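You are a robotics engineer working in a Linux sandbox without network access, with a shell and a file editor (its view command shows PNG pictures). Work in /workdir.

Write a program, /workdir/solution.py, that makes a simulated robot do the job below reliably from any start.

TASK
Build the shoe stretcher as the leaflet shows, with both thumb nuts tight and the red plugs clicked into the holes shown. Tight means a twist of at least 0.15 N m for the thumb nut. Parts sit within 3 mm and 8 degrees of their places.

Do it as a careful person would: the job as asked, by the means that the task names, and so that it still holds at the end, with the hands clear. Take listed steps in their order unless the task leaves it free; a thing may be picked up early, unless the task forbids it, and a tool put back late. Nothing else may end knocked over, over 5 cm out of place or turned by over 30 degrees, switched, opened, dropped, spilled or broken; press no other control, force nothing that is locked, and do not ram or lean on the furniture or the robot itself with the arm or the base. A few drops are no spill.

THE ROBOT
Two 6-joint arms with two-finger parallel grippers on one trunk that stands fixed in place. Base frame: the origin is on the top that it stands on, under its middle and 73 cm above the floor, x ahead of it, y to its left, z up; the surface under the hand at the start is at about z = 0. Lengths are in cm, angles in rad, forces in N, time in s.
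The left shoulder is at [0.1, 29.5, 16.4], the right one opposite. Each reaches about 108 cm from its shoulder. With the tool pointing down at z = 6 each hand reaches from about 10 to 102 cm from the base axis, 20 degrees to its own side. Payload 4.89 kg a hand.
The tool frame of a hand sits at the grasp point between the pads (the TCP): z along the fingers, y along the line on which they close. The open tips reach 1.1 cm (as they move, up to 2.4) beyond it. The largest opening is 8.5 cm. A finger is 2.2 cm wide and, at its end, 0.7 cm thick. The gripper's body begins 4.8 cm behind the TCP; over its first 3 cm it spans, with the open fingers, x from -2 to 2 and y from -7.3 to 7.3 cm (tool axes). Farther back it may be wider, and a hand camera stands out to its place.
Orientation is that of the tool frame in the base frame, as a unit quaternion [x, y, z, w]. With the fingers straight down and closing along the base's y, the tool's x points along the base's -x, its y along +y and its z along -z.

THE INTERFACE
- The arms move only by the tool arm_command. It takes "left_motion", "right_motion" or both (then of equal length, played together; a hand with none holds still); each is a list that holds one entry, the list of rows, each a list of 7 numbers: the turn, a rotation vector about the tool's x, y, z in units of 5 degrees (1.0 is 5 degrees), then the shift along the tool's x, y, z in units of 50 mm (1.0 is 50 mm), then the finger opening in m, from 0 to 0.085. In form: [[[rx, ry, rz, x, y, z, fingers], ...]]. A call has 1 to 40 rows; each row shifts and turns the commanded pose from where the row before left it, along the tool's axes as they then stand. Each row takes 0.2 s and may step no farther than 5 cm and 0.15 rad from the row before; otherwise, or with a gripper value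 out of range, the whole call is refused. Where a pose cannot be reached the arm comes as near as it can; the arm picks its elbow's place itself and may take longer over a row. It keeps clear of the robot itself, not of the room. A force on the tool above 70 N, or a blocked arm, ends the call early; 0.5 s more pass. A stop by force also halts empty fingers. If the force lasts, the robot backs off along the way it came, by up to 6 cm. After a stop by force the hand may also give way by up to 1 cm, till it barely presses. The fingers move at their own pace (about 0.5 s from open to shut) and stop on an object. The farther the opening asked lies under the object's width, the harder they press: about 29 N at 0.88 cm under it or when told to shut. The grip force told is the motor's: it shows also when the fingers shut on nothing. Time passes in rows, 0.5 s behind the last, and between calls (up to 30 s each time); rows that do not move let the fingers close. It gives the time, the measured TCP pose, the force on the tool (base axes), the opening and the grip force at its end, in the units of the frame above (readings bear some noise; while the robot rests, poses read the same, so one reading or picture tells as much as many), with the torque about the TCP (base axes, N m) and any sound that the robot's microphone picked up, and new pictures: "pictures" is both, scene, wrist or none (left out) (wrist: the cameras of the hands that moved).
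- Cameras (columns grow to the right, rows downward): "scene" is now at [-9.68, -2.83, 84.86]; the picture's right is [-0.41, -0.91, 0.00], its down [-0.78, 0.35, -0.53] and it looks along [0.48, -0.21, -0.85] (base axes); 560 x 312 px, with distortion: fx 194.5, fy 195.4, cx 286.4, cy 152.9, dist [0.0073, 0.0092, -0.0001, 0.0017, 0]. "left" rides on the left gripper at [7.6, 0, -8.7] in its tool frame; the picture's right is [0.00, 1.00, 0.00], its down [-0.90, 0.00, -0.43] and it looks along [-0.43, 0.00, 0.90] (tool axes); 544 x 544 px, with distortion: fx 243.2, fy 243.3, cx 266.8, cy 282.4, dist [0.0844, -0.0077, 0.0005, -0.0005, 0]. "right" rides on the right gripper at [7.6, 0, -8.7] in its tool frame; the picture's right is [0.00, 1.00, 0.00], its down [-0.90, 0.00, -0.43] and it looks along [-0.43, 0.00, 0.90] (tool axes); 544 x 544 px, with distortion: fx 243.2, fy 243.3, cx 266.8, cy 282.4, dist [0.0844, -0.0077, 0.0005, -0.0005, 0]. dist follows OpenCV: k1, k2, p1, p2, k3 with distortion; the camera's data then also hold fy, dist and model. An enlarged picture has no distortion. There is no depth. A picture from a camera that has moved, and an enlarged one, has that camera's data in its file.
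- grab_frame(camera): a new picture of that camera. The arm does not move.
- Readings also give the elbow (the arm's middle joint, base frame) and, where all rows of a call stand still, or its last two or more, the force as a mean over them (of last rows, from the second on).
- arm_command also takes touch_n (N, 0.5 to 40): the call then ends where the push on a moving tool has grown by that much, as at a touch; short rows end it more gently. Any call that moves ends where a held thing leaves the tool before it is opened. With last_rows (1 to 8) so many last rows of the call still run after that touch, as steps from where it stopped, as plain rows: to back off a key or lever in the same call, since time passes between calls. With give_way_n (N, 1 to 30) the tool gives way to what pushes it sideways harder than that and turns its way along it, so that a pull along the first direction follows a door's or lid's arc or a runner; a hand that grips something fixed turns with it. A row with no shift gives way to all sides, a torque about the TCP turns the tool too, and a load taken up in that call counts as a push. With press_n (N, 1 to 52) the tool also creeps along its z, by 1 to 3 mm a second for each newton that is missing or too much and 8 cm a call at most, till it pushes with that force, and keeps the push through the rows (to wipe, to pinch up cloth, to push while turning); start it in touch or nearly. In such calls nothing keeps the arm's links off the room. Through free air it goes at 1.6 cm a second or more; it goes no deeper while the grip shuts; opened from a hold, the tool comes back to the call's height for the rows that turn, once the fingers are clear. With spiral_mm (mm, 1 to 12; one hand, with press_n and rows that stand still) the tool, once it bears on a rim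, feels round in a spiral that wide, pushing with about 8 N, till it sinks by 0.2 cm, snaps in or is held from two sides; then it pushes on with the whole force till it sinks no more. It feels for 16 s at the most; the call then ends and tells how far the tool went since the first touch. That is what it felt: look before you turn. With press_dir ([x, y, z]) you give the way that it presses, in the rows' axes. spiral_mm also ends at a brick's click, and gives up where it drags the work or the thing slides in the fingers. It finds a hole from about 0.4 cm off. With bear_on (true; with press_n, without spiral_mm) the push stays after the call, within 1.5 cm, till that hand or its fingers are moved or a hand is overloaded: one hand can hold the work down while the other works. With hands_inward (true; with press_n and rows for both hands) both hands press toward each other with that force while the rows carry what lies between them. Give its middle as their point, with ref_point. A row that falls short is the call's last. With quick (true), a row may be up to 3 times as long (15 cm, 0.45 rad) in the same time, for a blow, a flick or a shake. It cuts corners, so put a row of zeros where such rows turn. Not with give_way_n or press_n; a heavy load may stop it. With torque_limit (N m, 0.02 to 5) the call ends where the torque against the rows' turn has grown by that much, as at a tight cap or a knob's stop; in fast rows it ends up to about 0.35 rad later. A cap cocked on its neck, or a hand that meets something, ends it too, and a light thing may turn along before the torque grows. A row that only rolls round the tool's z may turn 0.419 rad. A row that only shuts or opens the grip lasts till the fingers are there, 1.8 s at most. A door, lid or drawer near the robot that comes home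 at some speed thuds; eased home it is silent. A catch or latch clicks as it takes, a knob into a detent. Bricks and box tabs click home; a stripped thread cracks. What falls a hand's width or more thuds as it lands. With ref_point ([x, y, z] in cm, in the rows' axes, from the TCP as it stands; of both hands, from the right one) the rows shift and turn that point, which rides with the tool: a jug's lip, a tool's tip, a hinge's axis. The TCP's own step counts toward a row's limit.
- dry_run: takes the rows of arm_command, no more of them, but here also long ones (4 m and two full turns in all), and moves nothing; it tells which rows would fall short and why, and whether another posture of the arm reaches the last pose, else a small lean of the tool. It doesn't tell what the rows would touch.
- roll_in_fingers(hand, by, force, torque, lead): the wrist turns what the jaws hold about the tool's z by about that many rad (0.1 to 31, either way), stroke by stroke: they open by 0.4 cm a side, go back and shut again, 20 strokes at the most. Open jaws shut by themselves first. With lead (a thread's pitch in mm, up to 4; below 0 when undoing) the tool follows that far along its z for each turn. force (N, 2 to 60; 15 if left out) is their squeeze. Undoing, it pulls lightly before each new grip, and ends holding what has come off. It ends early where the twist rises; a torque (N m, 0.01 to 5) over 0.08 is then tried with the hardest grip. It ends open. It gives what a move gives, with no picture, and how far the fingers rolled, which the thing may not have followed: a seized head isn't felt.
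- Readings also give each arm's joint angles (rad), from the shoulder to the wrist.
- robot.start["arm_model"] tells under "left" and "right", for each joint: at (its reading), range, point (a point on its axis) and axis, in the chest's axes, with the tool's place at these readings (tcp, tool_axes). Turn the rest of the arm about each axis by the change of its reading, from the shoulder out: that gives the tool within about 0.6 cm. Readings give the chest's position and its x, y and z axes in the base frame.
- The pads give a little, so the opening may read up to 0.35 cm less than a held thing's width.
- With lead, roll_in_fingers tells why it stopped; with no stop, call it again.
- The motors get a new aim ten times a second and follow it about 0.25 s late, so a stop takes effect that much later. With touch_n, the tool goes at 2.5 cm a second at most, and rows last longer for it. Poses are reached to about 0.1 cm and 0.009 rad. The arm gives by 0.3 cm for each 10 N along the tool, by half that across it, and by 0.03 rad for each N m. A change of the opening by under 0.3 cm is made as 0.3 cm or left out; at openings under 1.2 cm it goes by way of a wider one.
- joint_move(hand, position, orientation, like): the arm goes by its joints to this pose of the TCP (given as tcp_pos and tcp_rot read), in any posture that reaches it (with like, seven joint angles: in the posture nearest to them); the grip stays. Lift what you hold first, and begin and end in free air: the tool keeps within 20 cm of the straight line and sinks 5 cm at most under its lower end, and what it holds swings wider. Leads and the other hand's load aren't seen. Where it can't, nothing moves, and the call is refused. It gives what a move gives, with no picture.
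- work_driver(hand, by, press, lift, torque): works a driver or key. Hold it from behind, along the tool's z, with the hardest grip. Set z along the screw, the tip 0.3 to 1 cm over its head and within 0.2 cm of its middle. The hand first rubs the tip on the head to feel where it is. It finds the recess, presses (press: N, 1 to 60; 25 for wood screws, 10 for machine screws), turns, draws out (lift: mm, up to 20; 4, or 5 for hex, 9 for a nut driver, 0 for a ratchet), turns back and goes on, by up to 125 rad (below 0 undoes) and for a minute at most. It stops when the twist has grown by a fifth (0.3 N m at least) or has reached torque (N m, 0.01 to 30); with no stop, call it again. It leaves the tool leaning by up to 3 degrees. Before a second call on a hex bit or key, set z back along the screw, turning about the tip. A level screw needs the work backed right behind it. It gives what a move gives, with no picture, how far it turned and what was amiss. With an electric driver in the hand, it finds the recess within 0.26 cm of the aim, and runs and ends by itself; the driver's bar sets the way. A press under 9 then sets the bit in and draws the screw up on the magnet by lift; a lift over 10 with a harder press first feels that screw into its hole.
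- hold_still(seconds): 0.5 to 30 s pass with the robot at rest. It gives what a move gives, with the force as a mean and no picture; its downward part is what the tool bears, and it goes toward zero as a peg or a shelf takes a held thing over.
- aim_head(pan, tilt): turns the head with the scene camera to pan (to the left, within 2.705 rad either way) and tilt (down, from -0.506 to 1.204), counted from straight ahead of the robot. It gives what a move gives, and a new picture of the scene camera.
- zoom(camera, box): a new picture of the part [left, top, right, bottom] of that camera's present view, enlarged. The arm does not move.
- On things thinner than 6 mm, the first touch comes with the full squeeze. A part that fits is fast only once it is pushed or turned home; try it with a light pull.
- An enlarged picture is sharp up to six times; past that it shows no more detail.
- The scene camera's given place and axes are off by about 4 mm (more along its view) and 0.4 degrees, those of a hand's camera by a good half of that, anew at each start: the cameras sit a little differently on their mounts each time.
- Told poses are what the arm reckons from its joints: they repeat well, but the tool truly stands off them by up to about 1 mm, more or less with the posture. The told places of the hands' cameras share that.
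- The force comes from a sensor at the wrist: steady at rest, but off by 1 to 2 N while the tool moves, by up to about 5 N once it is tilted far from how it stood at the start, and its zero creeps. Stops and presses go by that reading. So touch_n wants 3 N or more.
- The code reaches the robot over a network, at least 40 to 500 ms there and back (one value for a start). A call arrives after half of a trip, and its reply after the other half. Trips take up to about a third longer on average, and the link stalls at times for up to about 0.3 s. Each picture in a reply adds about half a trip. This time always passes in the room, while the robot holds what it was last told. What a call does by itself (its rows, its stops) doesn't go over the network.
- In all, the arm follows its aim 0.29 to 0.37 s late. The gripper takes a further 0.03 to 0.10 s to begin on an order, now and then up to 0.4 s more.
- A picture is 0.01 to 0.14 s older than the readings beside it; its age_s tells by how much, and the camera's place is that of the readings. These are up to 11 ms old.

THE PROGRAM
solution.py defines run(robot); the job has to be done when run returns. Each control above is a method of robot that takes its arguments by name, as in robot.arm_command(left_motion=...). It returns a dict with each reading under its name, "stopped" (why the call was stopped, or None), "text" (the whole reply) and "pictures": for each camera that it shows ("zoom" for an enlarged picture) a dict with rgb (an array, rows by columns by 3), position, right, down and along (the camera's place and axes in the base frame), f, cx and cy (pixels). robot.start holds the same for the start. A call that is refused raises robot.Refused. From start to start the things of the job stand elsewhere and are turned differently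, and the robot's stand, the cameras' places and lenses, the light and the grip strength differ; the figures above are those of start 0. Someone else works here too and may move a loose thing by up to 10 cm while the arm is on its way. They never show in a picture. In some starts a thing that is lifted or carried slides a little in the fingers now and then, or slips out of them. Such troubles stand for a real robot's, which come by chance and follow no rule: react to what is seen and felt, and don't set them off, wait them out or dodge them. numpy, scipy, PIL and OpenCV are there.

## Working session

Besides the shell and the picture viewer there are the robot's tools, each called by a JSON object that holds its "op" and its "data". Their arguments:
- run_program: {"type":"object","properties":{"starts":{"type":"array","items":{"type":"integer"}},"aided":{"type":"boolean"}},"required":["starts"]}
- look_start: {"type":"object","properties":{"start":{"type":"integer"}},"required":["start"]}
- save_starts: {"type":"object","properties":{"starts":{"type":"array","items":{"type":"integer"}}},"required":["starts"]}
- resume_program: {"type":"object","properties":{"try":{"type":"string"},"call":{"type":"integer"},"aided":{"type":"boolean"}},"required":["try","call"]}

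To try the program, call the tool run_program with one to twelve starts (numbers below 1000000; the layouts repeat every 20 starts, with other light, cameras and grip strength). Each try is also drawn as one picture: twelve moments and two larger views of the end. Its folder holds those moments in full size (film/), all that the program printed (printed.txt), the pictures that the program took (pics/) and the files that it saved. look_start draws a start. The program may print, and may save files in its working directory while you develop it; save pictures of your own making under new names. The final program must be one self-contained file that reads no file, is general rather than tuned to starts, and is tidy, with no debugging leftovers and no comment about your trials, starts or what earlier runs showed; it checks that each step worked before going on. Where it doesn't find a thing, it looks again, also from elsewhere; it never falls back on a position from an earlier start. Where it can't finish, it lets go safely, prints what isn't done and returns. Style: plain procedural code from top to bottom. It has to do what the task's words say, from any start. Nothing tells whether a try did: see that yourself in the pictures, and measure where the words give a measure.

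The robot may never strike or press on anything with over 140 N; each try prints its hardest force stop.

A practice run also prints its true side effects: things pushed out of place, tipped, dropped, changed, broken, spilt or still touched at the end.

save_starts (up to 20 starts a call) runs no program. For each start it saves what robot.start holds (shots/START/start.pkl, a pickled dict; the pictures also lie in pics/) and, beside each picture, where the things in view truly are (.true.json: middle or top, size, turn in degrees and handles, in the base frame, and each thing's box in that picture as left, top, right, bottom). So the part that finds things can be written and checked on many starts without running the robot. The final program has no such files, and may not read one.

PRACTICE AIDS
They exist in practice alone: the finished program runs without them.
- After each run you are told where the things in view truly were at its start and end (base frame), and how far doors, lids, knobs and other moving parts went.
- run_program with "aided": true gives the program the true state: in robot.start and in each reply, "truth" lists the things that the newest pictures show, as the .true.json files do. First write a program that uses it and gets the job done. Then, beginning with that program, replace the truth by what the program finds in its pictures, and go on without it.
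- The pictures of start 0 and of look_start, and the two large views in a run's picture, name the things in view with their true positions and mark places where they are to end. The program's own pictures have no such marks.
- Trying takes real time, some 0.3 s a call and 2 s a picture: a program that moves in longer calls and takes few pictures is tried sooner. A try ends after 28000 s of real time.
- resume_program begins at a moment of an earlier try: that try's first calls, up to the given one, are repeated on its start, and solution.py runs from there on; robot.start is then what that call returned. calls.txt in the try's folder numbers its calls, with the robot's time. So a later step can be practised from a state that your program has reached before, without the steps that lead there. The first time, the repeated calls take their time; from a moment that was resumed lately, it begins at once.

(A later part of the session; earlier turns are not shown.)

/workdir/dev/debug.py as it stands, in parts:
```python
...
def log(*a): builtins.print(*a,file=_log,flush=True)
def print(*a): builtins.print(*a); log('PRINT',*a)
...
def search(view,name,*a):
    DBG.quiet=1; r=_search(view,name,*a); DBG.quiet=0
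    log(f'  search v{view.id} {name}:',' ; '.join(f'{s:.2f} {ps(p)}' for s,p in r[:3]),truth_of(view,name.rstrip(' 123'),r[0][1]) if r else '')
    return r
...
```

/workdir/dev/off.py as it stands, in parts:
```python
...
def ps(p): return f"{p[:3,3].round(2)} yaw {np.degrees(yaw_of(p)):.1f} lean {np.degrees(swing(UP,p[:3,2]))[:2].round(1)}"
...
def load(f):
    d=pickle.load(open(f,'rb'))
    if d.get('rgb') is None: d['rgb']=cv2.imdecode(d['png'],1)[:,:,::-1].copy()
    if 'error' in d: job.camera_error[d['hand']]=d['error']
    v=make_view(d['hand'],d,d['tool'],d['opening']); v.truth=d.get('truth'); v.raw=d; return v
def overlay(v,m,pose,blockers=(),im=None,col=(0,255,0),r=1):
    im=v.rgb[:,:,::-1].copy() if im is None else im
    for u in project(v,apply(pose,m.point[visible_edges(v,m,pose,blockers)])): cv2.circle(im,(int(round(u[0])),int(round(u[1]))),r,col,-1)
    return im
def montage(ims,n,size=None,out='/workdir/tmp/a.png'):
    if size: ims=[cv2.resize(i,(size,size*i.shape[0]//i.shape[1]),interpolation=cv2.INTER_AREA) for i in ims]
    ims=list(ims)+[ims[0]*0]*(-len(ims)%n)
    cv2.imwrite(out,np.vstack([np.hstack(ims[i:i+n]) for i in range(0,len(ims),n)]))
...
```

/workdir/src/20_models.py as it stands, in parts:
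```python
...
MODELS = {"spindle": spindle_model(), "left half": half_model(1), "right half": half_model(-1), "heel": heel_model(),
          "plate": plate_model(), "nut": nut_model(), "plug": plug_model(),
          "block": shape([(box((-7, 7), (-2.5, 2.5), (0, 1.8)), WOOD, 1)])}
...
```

```bash
cd /workdir && cat dev/debug.py dev/quick.py dev/rep.py dev/ed.py dev/off.py dev/mj.py; ls runs runs/014* | head -60
```

```text
# ================================================================ development hooks
import builtins, pickle, time, os, traceback
_log=open('log.txt','w')
def log(*a): builtins.print(*a,file=_log,flush=True)
def print(*a): builtins.print(*a); log('PRINT',*a)
np.set_printoptions(precision=2,suppress=True,linewidth=200)
def ps(p): return 'None' if p is None else f"{p[:3,3].round(2)} yaw {np.degrees(yaw_of(p)):.1f} lean {np.degrees(swing(UP,p[:3,2]*np.sign(p[2,2])))[:2].round(1)}{' FLIP' if p[2,2]<0 else ''}"
def ds(p): v=six(p); return f"{v[:3].round(2)} {np.degrees(v[3:]).round(1)}"
DBG=Record(n=0,calls=0,truth={},pics=0,save=True,quiet=0,t0=time.time(),known={})
class Spy:
    def __init__(s,r): s.r=r; s.start=r.start; s.Refused=r.Refused; s.note(r.start)
    def note(s,o):
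        if o.get('truth'): DBG.last_truth=o['truth']
    def __getattr__(s,name):
        def f(**k):
            DBG.calls+=1; o=getattr(s.r,name)(**k); s.note(o)
            if name=='zoom': return o
            if name=='dry_run':
                if 'fall short' in o['text']: log(f'   #{DBG.calls} dry',o['text'][:130].replace('\n',' '))
                return o
            hs=[h for h in HANDS if h+'_motion' in k or k.get('hand')==h]
            opt={a:b for a,b in k.items() if 'motion' not in a}
            for h in hs:
                q=frame(o[h+'_tcp_pos'],Rotation.from_quat(o[h+'_tcp_rot']).as_matrix())
                log(f"   #{DBG.calls} t{o['t']:.0f} {h[0].upper()} {name if name!='arm_command' else len(k[h+'_motion'][0])} {opt or ''} {q[:3,3]} y{np.degrees(yaw_of(q[:3,:3]@DOWN)):.1f} F{o.get(h+'_mean force') or o[h+'_force']} T{o[h+'_wrist_torque']} w{o[h+'_grip_width']} g{o[h+'_grasp_force']}",(o['stopped'] or '').replace('the force on the tool changed by as much as was asked','TOUCH').split(';')[0][:120])
            extra=[l for l in o['text'].split('\n') if not any(l.startswith(p) for p in ('t:','left_','right_','chest','head','truth','left joints','right joints','stopped in row'))]
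            if extra: log('      >',' | '.join(extra)[:500])
            return o
        return f
_make_view=make_view
def make_view(hand,picture,tool_pose,opening):
    v=_make_view(hand,picture,tool_pose,opening); DBG.pics+=1; v.id=DBG.pics
    v.raw=dict(picture,hand=hand,opening=opening,tool=tool_pose,mount=job.mount[hand],error=job.camera_error[hand].copy(),truth=getattr(DBG,'last_truth',None),
        state={k:getattr(job,k,None) for k in ('poses','seats','cast','board','board_size','leaflet','load')})
    if DBG.save:
        r=dict(v.raw); r['rgb']=None; r['png']=cv2.imencode('.jpg',v.rgb[:,:,::-1],[cv2.IMWRITE_JPEG_QUALITY,97,cv2.IMWRITE_JPEG_SAMPLING_FACTOR,cv2.IMWRITE_JPEG_SAMPLING_FACTOR_444])[1]; pickle.dump(r,open(f'v{v.id:03d}.pkl','wb'))
    return v
def overlay(v,m,pose,blockers=(),text=''):
    im=v.rgb[:,:,::-1].copy()
    for u in project(v,apply(pose,m.point[visible_edges(v,m,pose,blockers)])): cv2.circle(im,(int(round(u[0])),int(round(u[1]))),1,(0,255,0),-1)
    cv2.putText(im,text,(4,16),0,0.5,(0,255,255)); return im
TRUTH={'stretcher spindle':('spindle',[-4.5,0,2.95]),'left wooden toe half':('left half',[5.7,.35,2.1]),'right wooden toe half':('right half',[5.7,-.35,2.1]),'wooden heel block':('heel',[-.2,0,2.05]),'brass hinge plate':('plate',[0,0,.15]),'thumb nut':('nut',[0,0,.7]),'red bunion plug':('plug',[0,0,.2])}
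def truth_of(v,kind,p):
    c=[(np.array(t['centre'])-apply(p,TRUTH[t['name']][1]),t) for t in v.raw['truth'] or [] if TRUTH.get(t['name'],[0])[0]==kind]
    if not c: return ''
    d,t=min(c,key=lambda a:norm(a[0])); return f" | true-fit {d.round(2)} yaw {t['yaw']} tilt {t['tilt']}"
_fit=fit
def fit(model,pose,views,spread,blockers=(),*a,**k):
    p,q=_fit(model,pose,views,spread,blockers,*a,**k)
    if DBG.quiet: return p,q
    name=([n for n,m in MODELS.items() if m is model]+['spindle'])[0]; DBG.n+=1
    log(f'  fit{DBG.n:03d} v{[v.id for v in views]} {name} q {q:.2f} {ps(p)} | moved {ds(inv(pose)@p)}'+truth_of(views[-1],name,p))
    if DBG.save: cv2.imwrite(f'f{DBG.n:03d}.jpg',np.hstack([overlay(v,model,p,blockers,f'{DBG.n} {name} {q:.2f}') for v in views[:2]]),[cv2.IMWRITE_JPEG_QUALITY,85])
    return p,q
_search=search
def search(view,name,*a):
    DBG.quiet=1; r=_search(view,name,*a); DBG.quiet=0
    log(f'  search v{view.id} {name}:',' ; '.join(f'{s:.2f} {ps(p)}' for s,p in r[:3]),truth_of(view,name.rstrip(' 123'),r[0][1]) if r else '')
    return r
def _traced(f):
    def g(*a,**k):
        log(f'== {f.__name__}',*[x for x in a if isinstance(x,(str,int))],f'[{time.time()-DBG.t0:.0f}s]'); r=f(*a,**k)
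        if r is not None and not isinstance(r,Record): log(f'   <- {f.__name__}',ps(r) if getattr(r,'shape',0)==(4,4) else str(r).replace('\n','')[:150] if f.__name__!='calibrate' else f'{ds(job.camera_error[a[0]])} {ps(r[0])} misfit {r[1]:.2f}')
        return r
    g.__name__=f.__name__; return g
for _n in 'survey read_leaflet tune_camera calibrate lay_spindle spindle_place fit_half fit_plate fit_nut fit_heel fit_plug take put_on find inspect check_seat press_on hold_knob run_down twist_tight set_down clear_hands lay_out sight_seat'.split():
    if _n in globals(): globals()[_n]=_traced(globals()[_n])
_run=run
def run(robot):
    try: _run(Spy(robot))
    except Exception: log(traceback.format_exc()); raise
    finally: log('END',f'[{time.time()-DBG.t0:.0f}s]',DBG.calls,'calls')

_choose=choose_grip
def choose_grip(hand,name,pose,*a):
    r=_choose(hand,name,pose,*a)
    log(f'   choose_grip {hand} {name} at {ps(pose)} ->', r and f'tool {ps(r.pose@r.grip)} open {r.opening:.1f} goal tool {ps(r.goal@r.grip)}')
    return r

def fit_nut(name, side):
    log('== fit_nut (quick)',name)
    seat, thread = frame([0, side * STUD_Y, SEAT + HUMP + PLATE_THICK]), 0.8
    hand = bring(name, seat)
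    let_go(hand, 0.9)
    add_to_stretcher(name, above(seat, check_seat(hand, name, seat, thread)))
# compact report of a run: python dev/rep.py 014
import sys,glob,re
for d in sorted(glob.glob(f'/workdir/runs/{sys.argv[1]}_*'),key=lambda s:int(s.split('start')[1].split('_')[0])):
    try: L=open(d+'/log.txt').read().split('\n')
    except Exception: print(d,'no log'); continue
    out=[]
    for i,l in enumerate(L):
        if l.startswith('PRINT'): out.append(f'[{i+1}] '+l[6:110])
        if l.startswith('== find') or l.startswith('== lay_out'): out.append(f'[{i+1}] '+l[3:].split('[')[0].strip())
        if l.startswith('Traceback'): out.append(f'[{i+1}] TRACEBACK '+[x for x in L[i:] if 'Error' in x or 'Refused' in x][-1][:150])
    n=sum(l.startswith('== sight_seat') for l in L); m=sum(l.startswith('== put_on') for l in L)
    t=[re.search(r' t(\d+) ',l)[1] for l in L if re.match(r'   #\d+ t\d+ ',l)]
    print(d.split('_',1)[1],f'puts {m}/{n} t{t[-1] if t else 0}',L[-2][:24],'|',' ; '.join(out))
def sub(path, old, new, count=1):
    path='/workdir/src/'+path if '/' not in path else path
    s=open(path).read()
    assert old in s, (path, old[:60])
    open(path,'w').write(s.replace(old,new,count))
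def between(path, a, b, new):
    path='/workdir/src/'+path if '/' not in path else path
    s=open(path).read(); i=s.index(a); j=s.index(b,i) if b else len(s)
    open(path,'w').write(s[:i]+new+s[j:])
# offline helpers: exec src, load saved views
import glob,pickle,os,sys,time
for _f in sorted(glob.glob('/workdir/src/*.py')): exec(compile(open(_f).read(),_f,'exec'))
np.set_printoptions(precision=2,suppress=True,linewidth=200)
job.camera_error={h:np.eye(4) for h in HANDS}
TRUTH={'stretcher spindle':('spindle',[-4.5,0,2.95]),'left wooden toe half':('left half',[5.7,.35,2.1]),'right wooden toe half':('right half',[5.7,-.35,2.1]),'wooden heel block':('heel',[-.2,0,2.05]),'brass hinge plate':('plate',[0,0,.15]),'thumb nut':('nut',[0,0,.7]),'red bunion plug':('plug',[0,0,.2])}
def true_poses(truth):
    out=[]
    for t in truth:
        if t['name'] in TRUTH:
            n,o=TRUTH[t['name']]; out.append((n,flat(t['centre'],np.radians(t['yaw']))@frame(-np.array(o)),t))
    return out
def ps(p): return f"{p[:3,3].round(2)} yaw {np.degrees(yaw_of(p)):.1f} lean {np.degrees(swing(UP,p[:3,2]))[:2].round(1)}"
def ds(p): v=six(p); return f"{v[:3].round(2)} {np.degrees(v[3:]).round(1)}"
def load(f):
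    d=pickle.load(open(f,'rb'))
    if d.get('rgb') is None: d['rgb']=cv2.imdecode(d['png'],1)[:,:,::-1].copy()
    if 'error' in d: job.camera_error[d['hand']]=d['error']
    v=make_view(d['hand'],d,d['tool'],d['opening']); v.truth=d.get('truth'); v.raw=d; return v
def overlay(v,m,pose,blockers=(),im=None,col=(0,255,0),r=1):
    im=v.rgb[:,:,::-1].copy() if im is None else im
    for u in project(v,apply(pose,m.point[visible_edges(v,m,pose,blockers)])): cv2.circle(im,(int(round(u[0])),int(round(u[1]))),r,col,-1)
    return im
def montage(ims,n,size=None,out='/workdir/tmp/a.png'):
    if size: ims=[cv2.resize(i,(size,size*i.shape[0]//i.shape[1]),interpolation=cv2.INTER_AREA) for i in ims]
    ims=list(ims)+[ims[0]*0]*(-len(ims)%n)
    cv2.imwrite(out,np.vstack([np.hstack(ims[i:i+n]) for i in range(0,len(ims),n)]))
SURVEYS=sorted(glob.glob('/workdir/runs/007_*')+glob.glob('/workdir/runs/008_*'),key=lambda s:int(s.split('start')[1]))
import sys,cv2,numpy as np,pickle,os
run=sys.argv[1]; n=int(sys.argv[2]); size=int(sys.argv[3]); ims=[]
for a in sys.argv[4:]:
    r=run
    if ':' in a: r,a=a.split(':')
    if a[0]=='v': im=cv2.imdecode(pickle.load(open(f'runs/{r}/v{int(a[1:]):03d}.pkl','rb'))['png'],1)
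    else: im=cv2.imread(f'runs/{r}/f{int(a):03d}.jpg')
    for k in range(im.shape[1]//im.shape[0]): ims.append(cv2.resize(im[:,k*544:k*544+544],(size,size),interpolation=cv2.INTER_AREA))
ims+=[ims[0]*0]*(-len(ims)%n)
cv2.imwrite('tmp/a.png',np.vstack([np.hstack(ims[i:i+n]) for i in range(0,len(ims),n)]))
runs:
002_start1
003_start8
004_start8
005_start8
006_start8
007_start0
007_start1
007_start10
007_start11
007_start12
007_start2
007_start3
007_start4
007_start5
007_start6
007_start7
007_start9
008_start1021
008_start13
008_start14
008_start15
008_start16
008_start17
008_start18
008_start19
008_start28
008_start5042
009_start11
009_start6
009_start8
010_start8
011_start108
011_start28
011_start48
011_start68
011_start8
011_start88
012_start28
012_start68
012_start8
013_start0
013_start17
013_start6
013_start68
014_start220
014_start221
014_start222
014_start223
014_start224
014_start225
014_start226
014_start227
014_start229
014_start230
014_start231
014_start237

runs/014_start220:
calls.txt
```

```bash
cd /workdir && python dev/rep.py 014; head -c 3500 runs/014_start221/log.txt; grep -n "plug" runs/014_start221/log.txt | cut -c1-260 | head -40
```

```text
start220 puts 9/9 t659 END [908s] 391 calls | [314] fit_nut: the nut 2 has moved ; [323] find nut 2 ; [521] The stretcher is built.
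start221 puts 6/10 t952 END [1083s] 557 calls | [408] fit_heel: the heel is not in the fingers ; [473] find plug 1 ; [500] fit_plug: the plug 1 is nowhere to be seen ; [503] find plug 1 ; [528] fit_plug: the plug 1 is nowhere to be seen ; [531] find plug 1 ; [556] fit_plug: the plug 1 is nowhere to be seen ; [559] find plug 1 ; [584] fit_plug: the plug 1 is nowhere to be seen ; [587] find plug 1 ; [612] fit_plug: the plug 1 is nowhere to be seen ; [615] find plug 1 ; [640] fit_plug: the plug 1 is nowhere to be seen ; [642] Stopped, as the plug 1 is nowhere to be seen. Not fitted: plug 1, plug 2, plug 3.
start222 puts 9/9 t610 END [847s] 396 calls | [154] fit_half: the left half has moved ; [162] find left half ; [525] The stretcher is built.
start223 puts 9/9 t580 END [850s] 395 calls | [151] fit_half: the left half has moved ; [159] find left half ; [524] The stretcher is built.
start224 puts 4/4 t424 END [603s] 257 calls | [294] fit_nut: the nut 2 is not in the fingers ; [308] fit_nut: the nut 2 has moved ; [323] fit_nut: the nut 2 has moved ; [336] fit_nut: the nut 2 has moved ; [349] fit_nut: the nut 2 has moved ; [360] fit_nut: the right hand met something on its way down ; [363] Stopped, as the right hand met something on its way down. Not fitted: nut 2, heel, plug 1, plug 2, plug 
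start225 puts 0/0 t152 END [211s] 90 calls | [61] read_leaflet: the leaflet cannot be read ; [69] read_leaflet: the leaflet cannot be read ; [77] read_leaflet: the leaflet cannot be read ; [85] read_leaflet: the leaflet cannot be read ; [93] read_leaflet: the leaflet cannot be read ; [101] read_leaflet: the leaflet cannot be read ; [103] Stopped, as the leaflet cannot be read. Not fitted: left half, right half, plate, nut 1, nut 2, heel, pl
start226 puts 6/6 t807 END [926s] 493 calls | [400] find plug 1 ; [428] fit_plug: the plug 1 is nowhere to be seen ; [431] find plug 1 ; [456] fit_plug: the plug 1 is nowhere to be seen ; [459] find plug 1 ; [484] fit_plug: the plug 1 is nowhere to be seen ; [487] find plug 1 ; [512] fit_plug: the plug 1 is nowhere to be seen ; [515] find plug 1 ; [540] fit_plug: the plug 1 is nowhere to be seen ; [543] find plug 1 ; [568] fit_plug: the plug 1 is nowhere to be seen ; [570] Stopped, as the plug 1 is nowhere to be seen. Not fitted: plug 1, plug 2, plug 3.
start227 puts 9/9 t660 END [915s] 382 calls | [508] The stretcher is built.
start229 puts 6/6 t793 END [921s] 477 calls | [384] find plug 1 ; [411] fit_plug: the plug 1 is nowhere to be seen ; [414] find plug 1 ; [439] fit_plug: the plug 1 is nowhere to be seen ; [442] find plug 1 ; [467] fit_plug: the plug 1 is nowhere to be seen ; [470] find plug 1 ; [495] fit_plug: the plug 1 is nowhere to be seen ; [498] find plug 1 ; [523] fit_plug: the plug 1 is nowhere to be seen ; [526] find plug 1 ; [551] fit_plug: the plug 1 is nowhere to be seen ; [553] Stopped, as the plug 1 is nowhere to be seen. Not fitted: plug 1, plug 2, plug 3.
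start230 puts 5/9 t1754 END [1907s] 1310 calls | [161] fit_half: the left half is not in the fingers ; [168] find left half ; [184] fit_half: the left half is not in the fingers ; [396] fit_nut: the nut 1 is not in the fingers ; [405] find nut 1 ; [493] find nut 1 ; [541] find nut 1 ; [604] find nut 1 ; [652] fit_nut: the nut 1 cannot be made out ; [684] find nut 1 ; [755] lay_out right nut 1 ; [778] fit_nut: the nut 1 has moved ; [788] find nut 1 ; [878] find nut 1 ; [925] find nut 1 ; [973] find nut 1 ; [1018] fit_nut: the nut 1 cannot be made out ; [1040] find nut 1 ; [1087] find nut 1 ; [1150] find nut 1 ; [1182] fit_nut: the nut 1 cannot be made out ; [1203] find nut 1 ; [1267] find nut 1 ; [1315] find nut 1 ; [1347] fit_nut: the nut 1 cannot be made out ; [1349] Stopped, as the nut 1 cannot be made out. Not fitted: nut 1, nut 2, heel, plug 1, plug 2, plug 3.
start231 puts 11/12 t858 END [1119s] 644 calls | [485] fit_plug: the plug 3 is not in the fingers ; [544] fit_plug: plug 3 does not click in ; [553] find plug 3 ; [566] lay_out right plug 3 ; [723] fit_plug: the plug 3 does not sit in its place ; [731] find plug 3 ; [758] fit_plug: the plug 3 is nowhere to be seen ; [761] find plug 3 ; [786] fit_plug: the plug 3 is nowhere to be seen ; [789] find plug 3 ; [814] fit_plug: the plug 3 is nowhere to be seen ; [816] Stopped, as the plug 3 is nowhere to be seen. Not fitted: plug 3.
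start237 puts 4/5 t610 END [757s] 480 calls | [133] lay_spindle: the spindle is not in the fingers ; [144] find spindle ; [357] find nut 2 ; [475] fit_nut: the left arm falls short ; [501] fit_nut: the left arm falls short ; [527] fit_nut: the left arm falls short ; [552] fit_nut: the left arm falls short ; [578] fit_nut: the left arm falls short ; [604] fit_nut: the left arm falls short ; [607] Stopped, as the left arm falls short. Not fitted: nut 2, heel, plug 1, plug 2, plug 3.
   #1 t3 L 12  [41.98 27.06 37.95] y0.0 F[-0.31, 0.0, -0.28] T[-0.02, 0.05, -0.01] w8.53 g0.1 
   #2 t6 R 11  [ 41.99 -26.98  37.99] y0.0 F[-0.14, 0.33, -0.35] T[-0.06, 0.05, 0.0] w8.53 g0.0 
== survey [4s]
   #3 t8 L 7  [41.97 27.   30.08] y0.0 F[-0.05, 0.45, 0.83] T[-0.08, -0.1, 0.02] w8.53 g0.0 
   #5 t11 R 7  [ 41.94 -27.04  29.99] y0.0 F[0.55, 0.15, -0.1] T[-0.02, 0.07, 0.0] w8.53 g0.1 
  search v1 plug 1:  
  search v2 plug 1: 0.80 [ 39.4  -26.8    2.85] yaw -0.0 lean [0.  0.3] ; 0.77 [ 39.34 -22.17   2.81] yaw 0.1 lean [-0. -0.] ; 0.75 [ 39.28 -17.54   2.79] yaw 0.6 lean [ 0.  -0.1]  | true-fit [-0.3   0.4  -0.05] yaw -89.0 tilt 0
  search v2 plug 1: 0.80 [ 39.4  -26.8    2.85] yaw -0.0 lean [0.  0.3] ; 0.77 [ 39.34 -22.17   2.81] yaw 0.1 lean [-0. -0.] ; 0.75 [ 39.28 -17.54   2.79] yaw 0.6 lean [ 0.  -0.1]  | true-fit [-0.3   0.4  -0.05] yaw -89.0 tilt 0
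  search v3 plug 1: 0.87 [ 39.46 -26.75   2.76] yaw 0.1 lean [ 0.  -0.3] ; 0.82 [ 39.4  -22.12   2.79] yaw 0.3 lean [ 0.  -0.1] ; 0.55 [ 39.12 -21.78   1.68] yaw -22.7 lean [20.2 52.4]  | true-fit [-0.36  0.35  0.04] yaw -89.0 tilt 0
  search v4 plug 1: 0.85 [ 39.46 -26.75   2.76] yaw 0.1 lean [ 0.  -0.2] ; 0.83 [ 39.34 -17.5    2.82] yaw -0.1 lean [-0.1 -0.1] ; 0.82 [ 39.41 -22.12   2.81] yaw -0.2 lean [-0.  -0.2]  | true-fit [-0.36  0.35  0.04] yaw -89.0 tilt 0
  search v5 plug 1: 0.85 [ 39.34 -17.49   2.82] yaw -0.1 lean [-0.1 -0.1] ; 0.83 [ 39.4  -22.11   2.78] yaw -0.1 lean [ 0.  -0.1] ; 0.68 [ 39.55 -16.85   1.74] yaw -114.5 lean [ 51.  -21.9]  | true-fit [-0.34  0.29 -0.02] yaw -89.0 tilt 0
  search v1 plug 2:  
  search v2 plug 2: 0.77 [ 39.34 -22.17   2.81] yaw 0.1 lean [-0. -0.] ; 0.75 [ 39.28 -17.54   2.79] yaw 0.6 lean [ 0.  -0.1] ; 0.67 [ 39.52 -21.62   1.64] yaw -111.0 lean [ 54.4 -18. ]  | true-fit [-0.24  0.37 -0.01] yaw -89.0 tilt 0
  search v2 plug 2: 0.77 [ 39.34 -22.17   2.81] yaw 0.1 lean [-0. -0.] ; 0.75 [ 39.28 -17.54   2.79] yaw 0.6 lean [ 0.  -0.1] ; 0.67 [ 39.52 -21.62   1.64] yaw -111.0 lean [ 54.4 -18. ]  | true-fit [-0.24  0.37 -0.01] yaw -89.0 tilt 0
  search v6 plug 2: 0.83 [ 39.34 -17.49   2.82] yaw -0.1 lean [-0.1 -0.1] ; 0.83 [ 39.41 -22.12   2.81] yaw -0.2 lean [-0.  -0.1] ; 0.67 [ 39.55 -16.85   1.74] yaw -114.9 lean [ 50.9 -22.3]  | true-fit [-0.34  0.29 -0.02] yaw -89.0 tilt 0
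  search v7 plug 2: 0.84 [ 39.34 -17.49   2.82] yaw -0.2 lean [-0.1 -0.1] ; 0.83 [ 39.4  -22.11   2.78] yaw -0.1 lean [ 0.1 -0.1] ; 0.68 [ 39.55 -16.85   1.74] yaw -114.4 lean [ 51.  -21.9]  | true-fit [-0.34  0.29 -0.02] yaw -89.0 tilt 0
  search v1 plug 3:  
  search v2 plug 3: 0.77 [ 39.34 -22.17   2.81] yaw 0.1 lean [-0. -0.] ; 0.67 [ 39.52 -21.62   1.64] yaw -111.0 lean [ 54.4 -18. ] ; 0.59 [ 39.11 -22.29   1.7 ] yaw 48.9 lean [-39.5  35.6]  | true-fit [-0.24  0.37 -0.01] yaw -89.0 tilt 0
  search v2 plug 3: 0.77 [ 39.34 -22.17   2.81] yaw 0.1 lean [-0. -0.] ; 0.67 [ 39.52 -21.62   1.64] yaw -111.0 lean [ 54.4 -18. ] ; 0.60 [ 39.77 -22.16   1.78] yaw 157.1 lean [-22.2 -52.7]  | true-fit [-0.24  0.37 -0.01] yaw -89.0 tilt 0
  search v8 plug 3: 0.82 [ 39.4  -22.12   2.79] yaw -0.2 lean [ 0.  -0.2] ; 0.58 [ 39.65 -22.3    1.71] yaw 115.2 lean [-50.6 -23.8] ; 0.57 [ 39.12 -21.78   1.67] yaw -22.6 lean [20.3 52.4]  | true-fit [-0.3   0.32  0.01] yaw -89.0 tilt 0
  search v1 block: 0.22 [27.7 35.3  1.1] yaw 96.9 lean [0.7 1.6] ; 0.21 [27.44 32.88  0.86] yaw 102.8 lean [-1.  4.] ; 0.16 [27.37 37.72  0.99] yaw 97.1 lean [-0.2  0.4] 
  search v2 block: 0.83 [ 39.33 -22.25 6:  search v1 plug 1:  
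7:  search v2 plug 1: 0.80 [ 39.4  -26.8    2.85] yaw -0.0 lean [0.  0.3] ; 0.77 [ 39.34 -22.17   2.81] yaw 0.1 lean [-0. -0.] ; 0.75 [ 39.28 -17.54   2.79] yaw 0.6 lean [ 0.  -0.1]  | true-fit [-0.3   0.4  -0.05] yaw -89.0 tilt 0
8:  search v2 plug 1: 0.80 [ 39.4  -26.8    2.85] yaw -0.0 lean [0.  0.3] ; 0.77 [ 39.34 -22.17   2.81] yaw 0.1 lean [-0. -0.] ; 0.75 [ 39.28 -17.54   2.79] yaw 0.6 lean [ 0.  -0.1]  | true-fit [-0.3   0.4  -0.05] yaw -89.0 tilt 0
9:  search v3 plug 1: 0.87 [ 39.46 -26.75   2.76] yaw 0.1 lean [ 0.  -0.3] ; 0.82 [ 39.4  -22.12   2.79] yaw 0.3 lean [ 0.  -0.1] ; 0.55 [ 39.12 -21.78   1.68] yaw -22.7 lean [20.2 52.4]  | true-fit [-0.36  0.35  0.04] yaw -89.0 tilt 0
10:  search v4 plug 1: 0.85 [ 39.46 -26.75   2.76] yaw 0.1 lean [ 0.  -0.2] ; 0.83 [ 39.34 -17.5    2.82] yaw -0.1 lean [-0.1 -0.1] ; 0.82 [ 39.41 -22.12   2.81] yaw -0.2 lean [-0.  -0.2]  | true-fit [-0.36  0.35  0.04] yaw -89.0 tilt 0
11:  search v5 plug 1: 0.85 [ 39.34 -17.49   2.82] yaw -0.1 lean [-0.1 -0.1] ; 0.83 [ 39.4  -22.11   2.78] yaw -0.1 lean [ 0.  -0.1] ; 0.68 [ 39.55 -16.85   1.74] yaw -114.5 lean [ 51.  -21.9]  | true-fit [-0.34  0.29 -0.02] yaw -89.0 tilt 0
12:  search v1 plug 2:  
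13:  search v2 plug 2: 0.77 [ 39.34 -22.17   2.81] yaw 0.1 lean [-0. -0.] ; 0.75 [ 39.28 -17.54   2.79] yaw 0.6 lean [ 0.  -0.1] ; 0.67 [ 39.52 -21.62   1.64] yaw -111.0 lean [ 54.4 -18. ]  | true-fit [-0.24  0.37 -0.01] yaw -89.0 tilt 0
14:  search v2 plug 2: 0.77 [ 39.34 -22.17   2.81] yaw 0.1 lean [-0. -0.] ; 0.75 [ 39.28 -17.54   2.79] yaw 0.6 lean [ 0.  -0.1] ; 0.67 [ 39.52 -21.62   1.64] yaw -111.0 lean [ 54.4 -18. ]  | true-fit [-0.24  0.37 -0.01] yaw -89.0 tilt 0
15:  search v6 plug 2: 0.83 [ 39.34 -17.49   2.82] yaw -0.1 lean [-0.1 -0.1] ; 0.83 [ 39.41 -22.12   2.81] yaw -0.2 lean [-0.  -0.1] ; 0.67 [ 39.55 -16.85   1.74] yaw -114.9 lean [ 50.9 -22.3]  | true-fit [-0.34  0.29 -0.02] yaw -89.0 tilt 0
16:  search v7 plug 2: 0.84 [ 39.34 -17.49   2.82] yaw -0.2 lean [-0.1 -0.1] ; 0.83 [ 39.4  -22.11   2.78] yaw -0.1 lean [ 0.1 -0.1] ; 0.68 [ 39.55 -16.85   1.74] yaw -114.4 lean [ 51.  -21.9]  | true-fit [-0.34  0.29 -0.02] yaw -89.0 tilt 0
17:  search v1 plug 3:  
18:  search v2 plug 3: 0.77 [ 39.34 -22.17   2.81] yaw 0.1 lean [-0. -0.] ; 0.67 [ 39.52 -21.62   1.64] yaw -111.0 lean [ 54.4 -18. ] ; 0.59 [ 39.11 -22.29   1.7 ] yaw 48.9 lean [-39.5  35.6]  | true-fit [-0.24  0.37 -0.01] yaw -89.0 tilt 0
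19:  search v2 plug 3: 0.77 [ 39.34 -22.17   2.81] yaw 0.1 lean [-0. -0.] ; 0.67 [ 39.52 -21.62   1.64] yaw -111.0 lean [ 54.4 -18. ] ; 0.60 [ 39.77 -22.16   1.78] yaw 157.1 lean [-22.2 -52.7]  | true-fit [-0.24  0.37 -0.01] yaw -89.0 tilt 0
20:  search v8 plug 3: 0.82 [ 39.4  -22.12   2.79] yaw -0.2 lean [ 0.  -0.2] ; 0.58 [ 39.65 -22.3    1.71] yaw 115.2 lean [-50.6 -23.8] ; 0.57 [ 39.12 -21.78   1.67] yaw -22.6 lean [20.3 52.4]  | true-fit [-0.3   0.32  0.01] yaw -89.0 tilt 0
466:== fit_plug plug 1 1 0 [821s]
467:== take right plug 1 [821s]
468:== inspect right plug 1 [821s]
471:  fit114 v[95] plug q 0.00 [ 39.15 -26.46   2.34] yaw 31.3 lean [-6.1  7. ] | moved [-0.31  0.29 -0.42] [-4.   8.8 31.3] | true-fit [-0.07  0.04  0.47] yaw -89.0 tilt 0
472:  search v95 plug 1:  
473:== find plug 1 [827s]
475:  search v96 plug 1:  
478:  search v97 plug 1:  
481:  search v98 plug 1:  
484:  search v99 plug 1:  
487:  search v100 plug 1:  
490:  search v101 plug 1:  
493:  search v102 plug 1:  
496:  search v103 plug 1:  
499:  search v104 plug 1:  
500:PRINT fit_plug: the plug 1 is nowhere to be seen
502:== fit_plug plug 1 1 0 [872s]
503:== find plug 1 [872s]
506:  search v105 plug 1:  
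509:  search v106 plug 1:  
512:  search v107 plug 1:  
515:  search v108 plug 1:  
518:  search v109 plug 1:  
521:  search v110 plug 1:  
524:  search v111 plug 1:  
```

```bash
cd /workdir && sed -n 21,45p runs/014_start221/log.txt | cut -c1-330; cat > tmp/x.py <<'E'
exec(open('dev/off.py').read())
ims=[]
for r,i in [('221',95),('226',None),('229',None)]:
    import re
    L=open(f'runs/014_start{r}/log.txt').read()
    i=int(re.search(r'inspect right plug 1.*?fit\d+ v\[(\d+)\]',L,re.S)[1])
    v=load(f'runs/014_start{r}/v{i:03d}.pkl'); st=v.raw['state']
    print(r,i,{k:ps(p) for k,p in st['poses'].items()})
    im=None
    for n,p in st['poses'].items():
        if n[:4] in('plug','bloc'): im=overlay(v,MODELS[n.rstrip(' 123')],p,im=im)
    ims.append(im)
montage(ims,3)
E
python tmp/x.py
```

```text
  search v1 block: 0.22 [27.7 35.3  1.1] yaw 96.9 lean [0.7 1.6] ; 0.21 [27.44 32.88  0.86] yaw 102.8 lean [-1.  4.] ; 0.16 [27.37 37.72  0.99] yaw 97.1 lean [-0.2  0.4] 
  search v2 block: 0.83 [ 39.33 -22.25   1.35] yaw 90.7 lean [-0.9 -0.5] ; 0.62 [ 39.33 -22.76   1.49] yaw 90.8 lean [ 0.9 -0.5] ; 0.07 [45.96  3.23  1.  ] yaw 156.3 lean [0.3 0.1] 
  search v2 block: 0.83 [ 39.33 -22.25   1.35] yaw 90.7 lean [-0.9 -0.5] ; 0.62 [ 39.33 -22.76   1.49] yaw 90.8 lean [ 0.9 -0.5] ; 0.15 [ 21.12 -16.35   0.91] yaw -1.4 lean [ 1.  -0.7] 
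  search v9 block: 0.84 [ 39.38 -22.18   1.2 ] yaw 90.7 lean [-0.3 -0.3] ; 0.49 [ 39.41 -24.47   1.22] yaw 90.7 lean [ 0.2 -0.3] ; 0.48 [ 39.42 -25.12   1.21] yaw 90.7 lean [ 0.3 -0.2] 
  search v1 spindle: 0.48 [19.61  1.73  0.76] yaw -116.5 lean [0.1 0.6] ; 0.14 [23.06  8.84  1.19] yaw -113.7 lean [-1.6 -2.1] ; 0.12 [18.53 -0.52  1.15] yaw -116.5 lean [-1.2  1. ]  | true-fit [-0.05 -0.05  0.31] yaw -116.0 tilt 0
  search v2 spindle: 0.37 [19.8   1.35  0.95] yaw -116.7 lean [ 0.  -0.3] ; 0.11 [19.8   2.4   0.59] yaw 85.1 lean [-1.2 -0.4] ; 0.08 [21.21  3.26  0.87] yaw 73.7 lean [-1.7  0.8]  | true-fit [-0.21  0.33  0.09] yaw -116.0 tilt 0
  search v1 spindle: 0.48 [19.61  1.73  0.76] yaw -116.5 lean [0.1 0.6] ; 0.14 [23.06  8.84  1.19] yaw -113.7 lean [-1.6 -2.1] ; 0.12 [18.53 -0.52  1.15] yaw -116.5 lean [-1.2  1. ]  | true-fit [-0.05 -0.05  0.31] yaw -116.0 tilt 0
  search v10 spindle: 0.59 [19.63  1.76  0.76] yaw -116.4 lean [-0.   0.3] ; 0.13 [20.9   4.32  0.9 ] yaw -116.7 lean [1.7 2.2] ; 0.11 [23.07  8.81  1.15] yaw -113.5 lean [-1.9 -2.6]  | true-fit [-0.04 -0.09  0.31] yaw -116.0 tilt 0
  search v1 left half: 0.58 [27.11 38.71  1.08] yaw -85.4 lean [-0.4 -1.9] ; 0.20 [26.15 41.2   0.96] yaw -78.4 lean [-0.2  0.8] ; 0.14 [28.27 30.37  1.08] yaw 99.7 lean [ 0.1 -0.6]  | true-fit [-0.05 -0.08 -0.15] yaw -85.0 tilt 0
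  search v2 left half: 0.26 [ 31.68 -17.91   0.98] yaw 168.7 lean [-0.5 -0.9] ; 0.22 [ 20.23 -16.2    1.03] yaw -11.1 lean [-1.2  0.1] ; 0.21 [ 20.43 -19.42   1.04] yaw 16.4 lean [-0.6  0.1]  | true-fit [ 1.81 50.11  0.12] yaw -85.0 tilt 0
  search v1 left half: 0.58 [27.11 38.71  1.08] yaw -85.4 lean [-0.4 -1.9] ; 0.20 [26.15 41.2   0.96] yaw -78.4 lean [-0.2  0.8] ; 0.19 [27.73 36.18  0.93] yaw -93.0 lean [-0.2 -0.5]  | true-fit [-0.05 -0.08 -0.15] yaw -85.0 tilt 0
  search v11 left half: 0.64 [27.04 38.75  0.77] yaw -85.2 lean [-0.8 -0.9] ; 0.17 [27.96 36.27  0.98] yaw -94.4 lean [ 0.1 -0.2] ; 0.17 [25.85 41.15  1.04] yaw -76.8 lean [ 0.2 -0.4]  | true-fit [-0.03 -0.13  0.14] yaw -85.0 tilt 0
  search v1 right half: 0.22 [48.95 -8.23  0.71] yaw 90.7 lean [ 0.2 -6.1] ; 0.19 [48.91 -5.71  0.83] yaw 90.9 lean [-0.  -3.3] ; 0.18 [48.88 -3.37  0.8 ] yaw 91.7 lean [-0.  -2.7]  | true-fit [-23.31 -14.26   0.25] yaw -7.0 tilt 0
  search v2 right half: 0.56 [ 20.24 -16.22   0.97] yaw -6.4 lean [-1.2 -0.3] ; 0.17 [ 17.85 -14.94   0.7 ] yaw -14.8 lean [ 0.3 -1. ] ; 0.17 [ 22.6  -16.74   1.04] yaw -0.8 lean [-0.3  0.3]  | true-fit [-0.15  0.36 -0.02] yaw -7.0 tilt 0
  search v2 right half: 0.56 [ 20.24 -16.22   0.97] yaw -6.4 lean [-1.2 -0.3] ; 0.17 [ 17.85 -14.94   0.7 ] yaw -14.8 lean [ 0.3 -1. ] ; 0.17 [ 22.6  -16.74   1.04] yaw -0.8 lean [-0.3  0.3]  | true-fit [-0.15  0.36 -0.02] yaw -7.0 tilt 0
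  search v12 right half: 0.68 [ 20.26 -16.23   1.15] yaw -6.5 lean [-0.9 -0.4] ; 0.20 [ 34.27 -18.14   1.07] yaw 174.8 lean [-0.6  0.4] ; 0.17 [ 22.72 -16.64   0.98] yaw 0.3 lean [-0.7  0.1]  | true-fit [-0.17  0.39 -0.2 ] yaw -7.0 tilt 0
  search v1 heel: 0.53 [41.68  5.27  1.02] yaw 104.2 lean [ 0.2 -0.6] ; 0.53 [41.64  5.27  1.03] yaw 103.6 lean [0.1 0.3] ; 0.42 [41.52  5.01  0.99] yaw -163.2 lean [-1.1  0.6]  | true-fit [-0.01 -0.27  0.03] yaw 104.0 tilt 0
  search v2 heel: 0.42 [42.02  4.59  0.98] yaw 7.9 lean [0.2 0.3] ; 0.36 [41.9   4.56  0.89] yaw -149.1 lean [-0.3  0.1] ; 0.30 [41.96  4.51  0.99] yaw -98.9 lean [-0.7  0.4]  | true-fit [-0.13  0.25  0.07] yaw 104.0 tilt 0
  search v1 heel: 0.53 [41.68  5.27  1.02] yaw 104.2 lean [ 0.2 -0.6] ; 0.53 [41.64  5.27  1.03] yaw 103.6 lean [0.1 0.3] ; 0.42 [41.52  5.01  0.99] yaw -163.2 lean [-1.1  0.6]  | true-fit [-0.01 -0.27  0.03] yaw 104.0 tilt 0
  search v13 heel: 0.69 [41.7   5.17  0.74] yaw 103.7 lean [0.5 0.1] ; 0.68 [41.7   5.17  0.73] yaw 103.7 lean [0.5 0.2] ; 0.36 [41.55  4.98  0.83] yaw -165.4 lean [-0.3  0.7]  | true-fit [-0.06 -0.16  0.32] yaw 104.0 tilt 0
  search v1 plate: 0.60 [40.63 14.32  1.31] yaw 91.2 lean [-1.5 -0.6] ; 0.60 [40.62 14.45  1.7 ] yaw 91.2 lean [-1.1 -0.2] ; 0.52 [40.62 14.46  1.71] yaw 91.2 lean [-1.  -0.4]  | true-fit [ 0.07 -0.02  0.44] yaw -89.0 tilt 0
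  search v2 plate:  
  search v1 plate: 0.60 [40.63 14.32  1.31] yaw 91.2 lean [-1.5 -0.6] ; 0.60 [40.62 14.45  1.7 ] yaw 91.2 lean [-1.1 -0.2] ; 0.52 [40.62 14.46  1.71] yaw 91.2 lean [-1.  -0.4]  | true-fit [ 0.07 -0.02  0.44] yaw -89.0 tilt 0
  search v14 plate: 0.67 [40.71 14.31  1.16] yaw 90.8 lean [-0.3 -0.2] ; 0.64 [40.68 14.46  1.58] yaw 90.7 lean [0.  0.1] ; 0.24 [40.62 15.01  1.73] yaw 105.7 lean [-0.2 -0.1]  | true-fit [-0.01 -0.01  0.59] yaw -89.0 tilt 0
  search v1 nut 1: 0.69 [42.75 32.77  0.95] yaw -0.1 lean [ 0.2 -0.3] ; 0.68 [37.77 21.1   0.8 ] yaw 0.0 lean [-0.3  0.1] ; 0.49 [43.29 31.82  1.94] yaw 122.1 lean [-76.1 -39.6]  | true-fit [0.16 0.03 0.05] yaw 161.0 tilt 0
221 95 {'plug 1': '[ 39.46 -26.75   2.76] yaw 0.1 lean [ 0.  -0.3]', 'plug 2': '[ 39.34 -17.49   2.82] yaw -0.2 lean [-0.1 -0.1]', 'plug 3': '[ 39.4  -22.12   2.79] yaw -0.2 lean [ 0.  -0.2]', 'block': '[ 39.38 -22.18   1.2 ] yaw 90.7 lean [-0.3 -0.3]', 'spindle': '[29.99  1.39  0.99] yaw -89.0 lean [0.2 0.1]'}
226 79 {'plug 1': '[ 34.9  -27.85   2.76] yaw -0.0 lean [-0.1  0.3]', 'plug 2': '[ 34.83 -18.57   2.83] yaw -0.1 lean [-0.1 -0.1]', 'plug 3': '[ 34.88 -23.2    2.81] yaw 0.1 lean [ 0.1 -0.2]', 'block': '[ 34.88 -23.23   1.16] yaw 90.6 lean [0.1 0.2]', 'spindle': '[27.65  1.35  1.06] yaw -82.5 lean [0.1 0.5]'}
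229 79 {'plug 1': '[ 38.55 -24.04   2.77] yaw 0.1 lean [0.2 0.1]', 'plug 2': '[ 38.44 -28.68   2.77] yaw 0.0 lean [-0.2 -0.1]', 'plug 3': '[ 38.34 -33.28   2.77] yaw -0.3 lean [-0.1 -0.1]', 'block': '[ 38.42 -28.67   1.04] yaw 88.8 lean [ 0.4 -0.2]', 'spindle': '[31.21 -3.7   1.11] yaw -83.2 lean [0.1 0.2]'}
```

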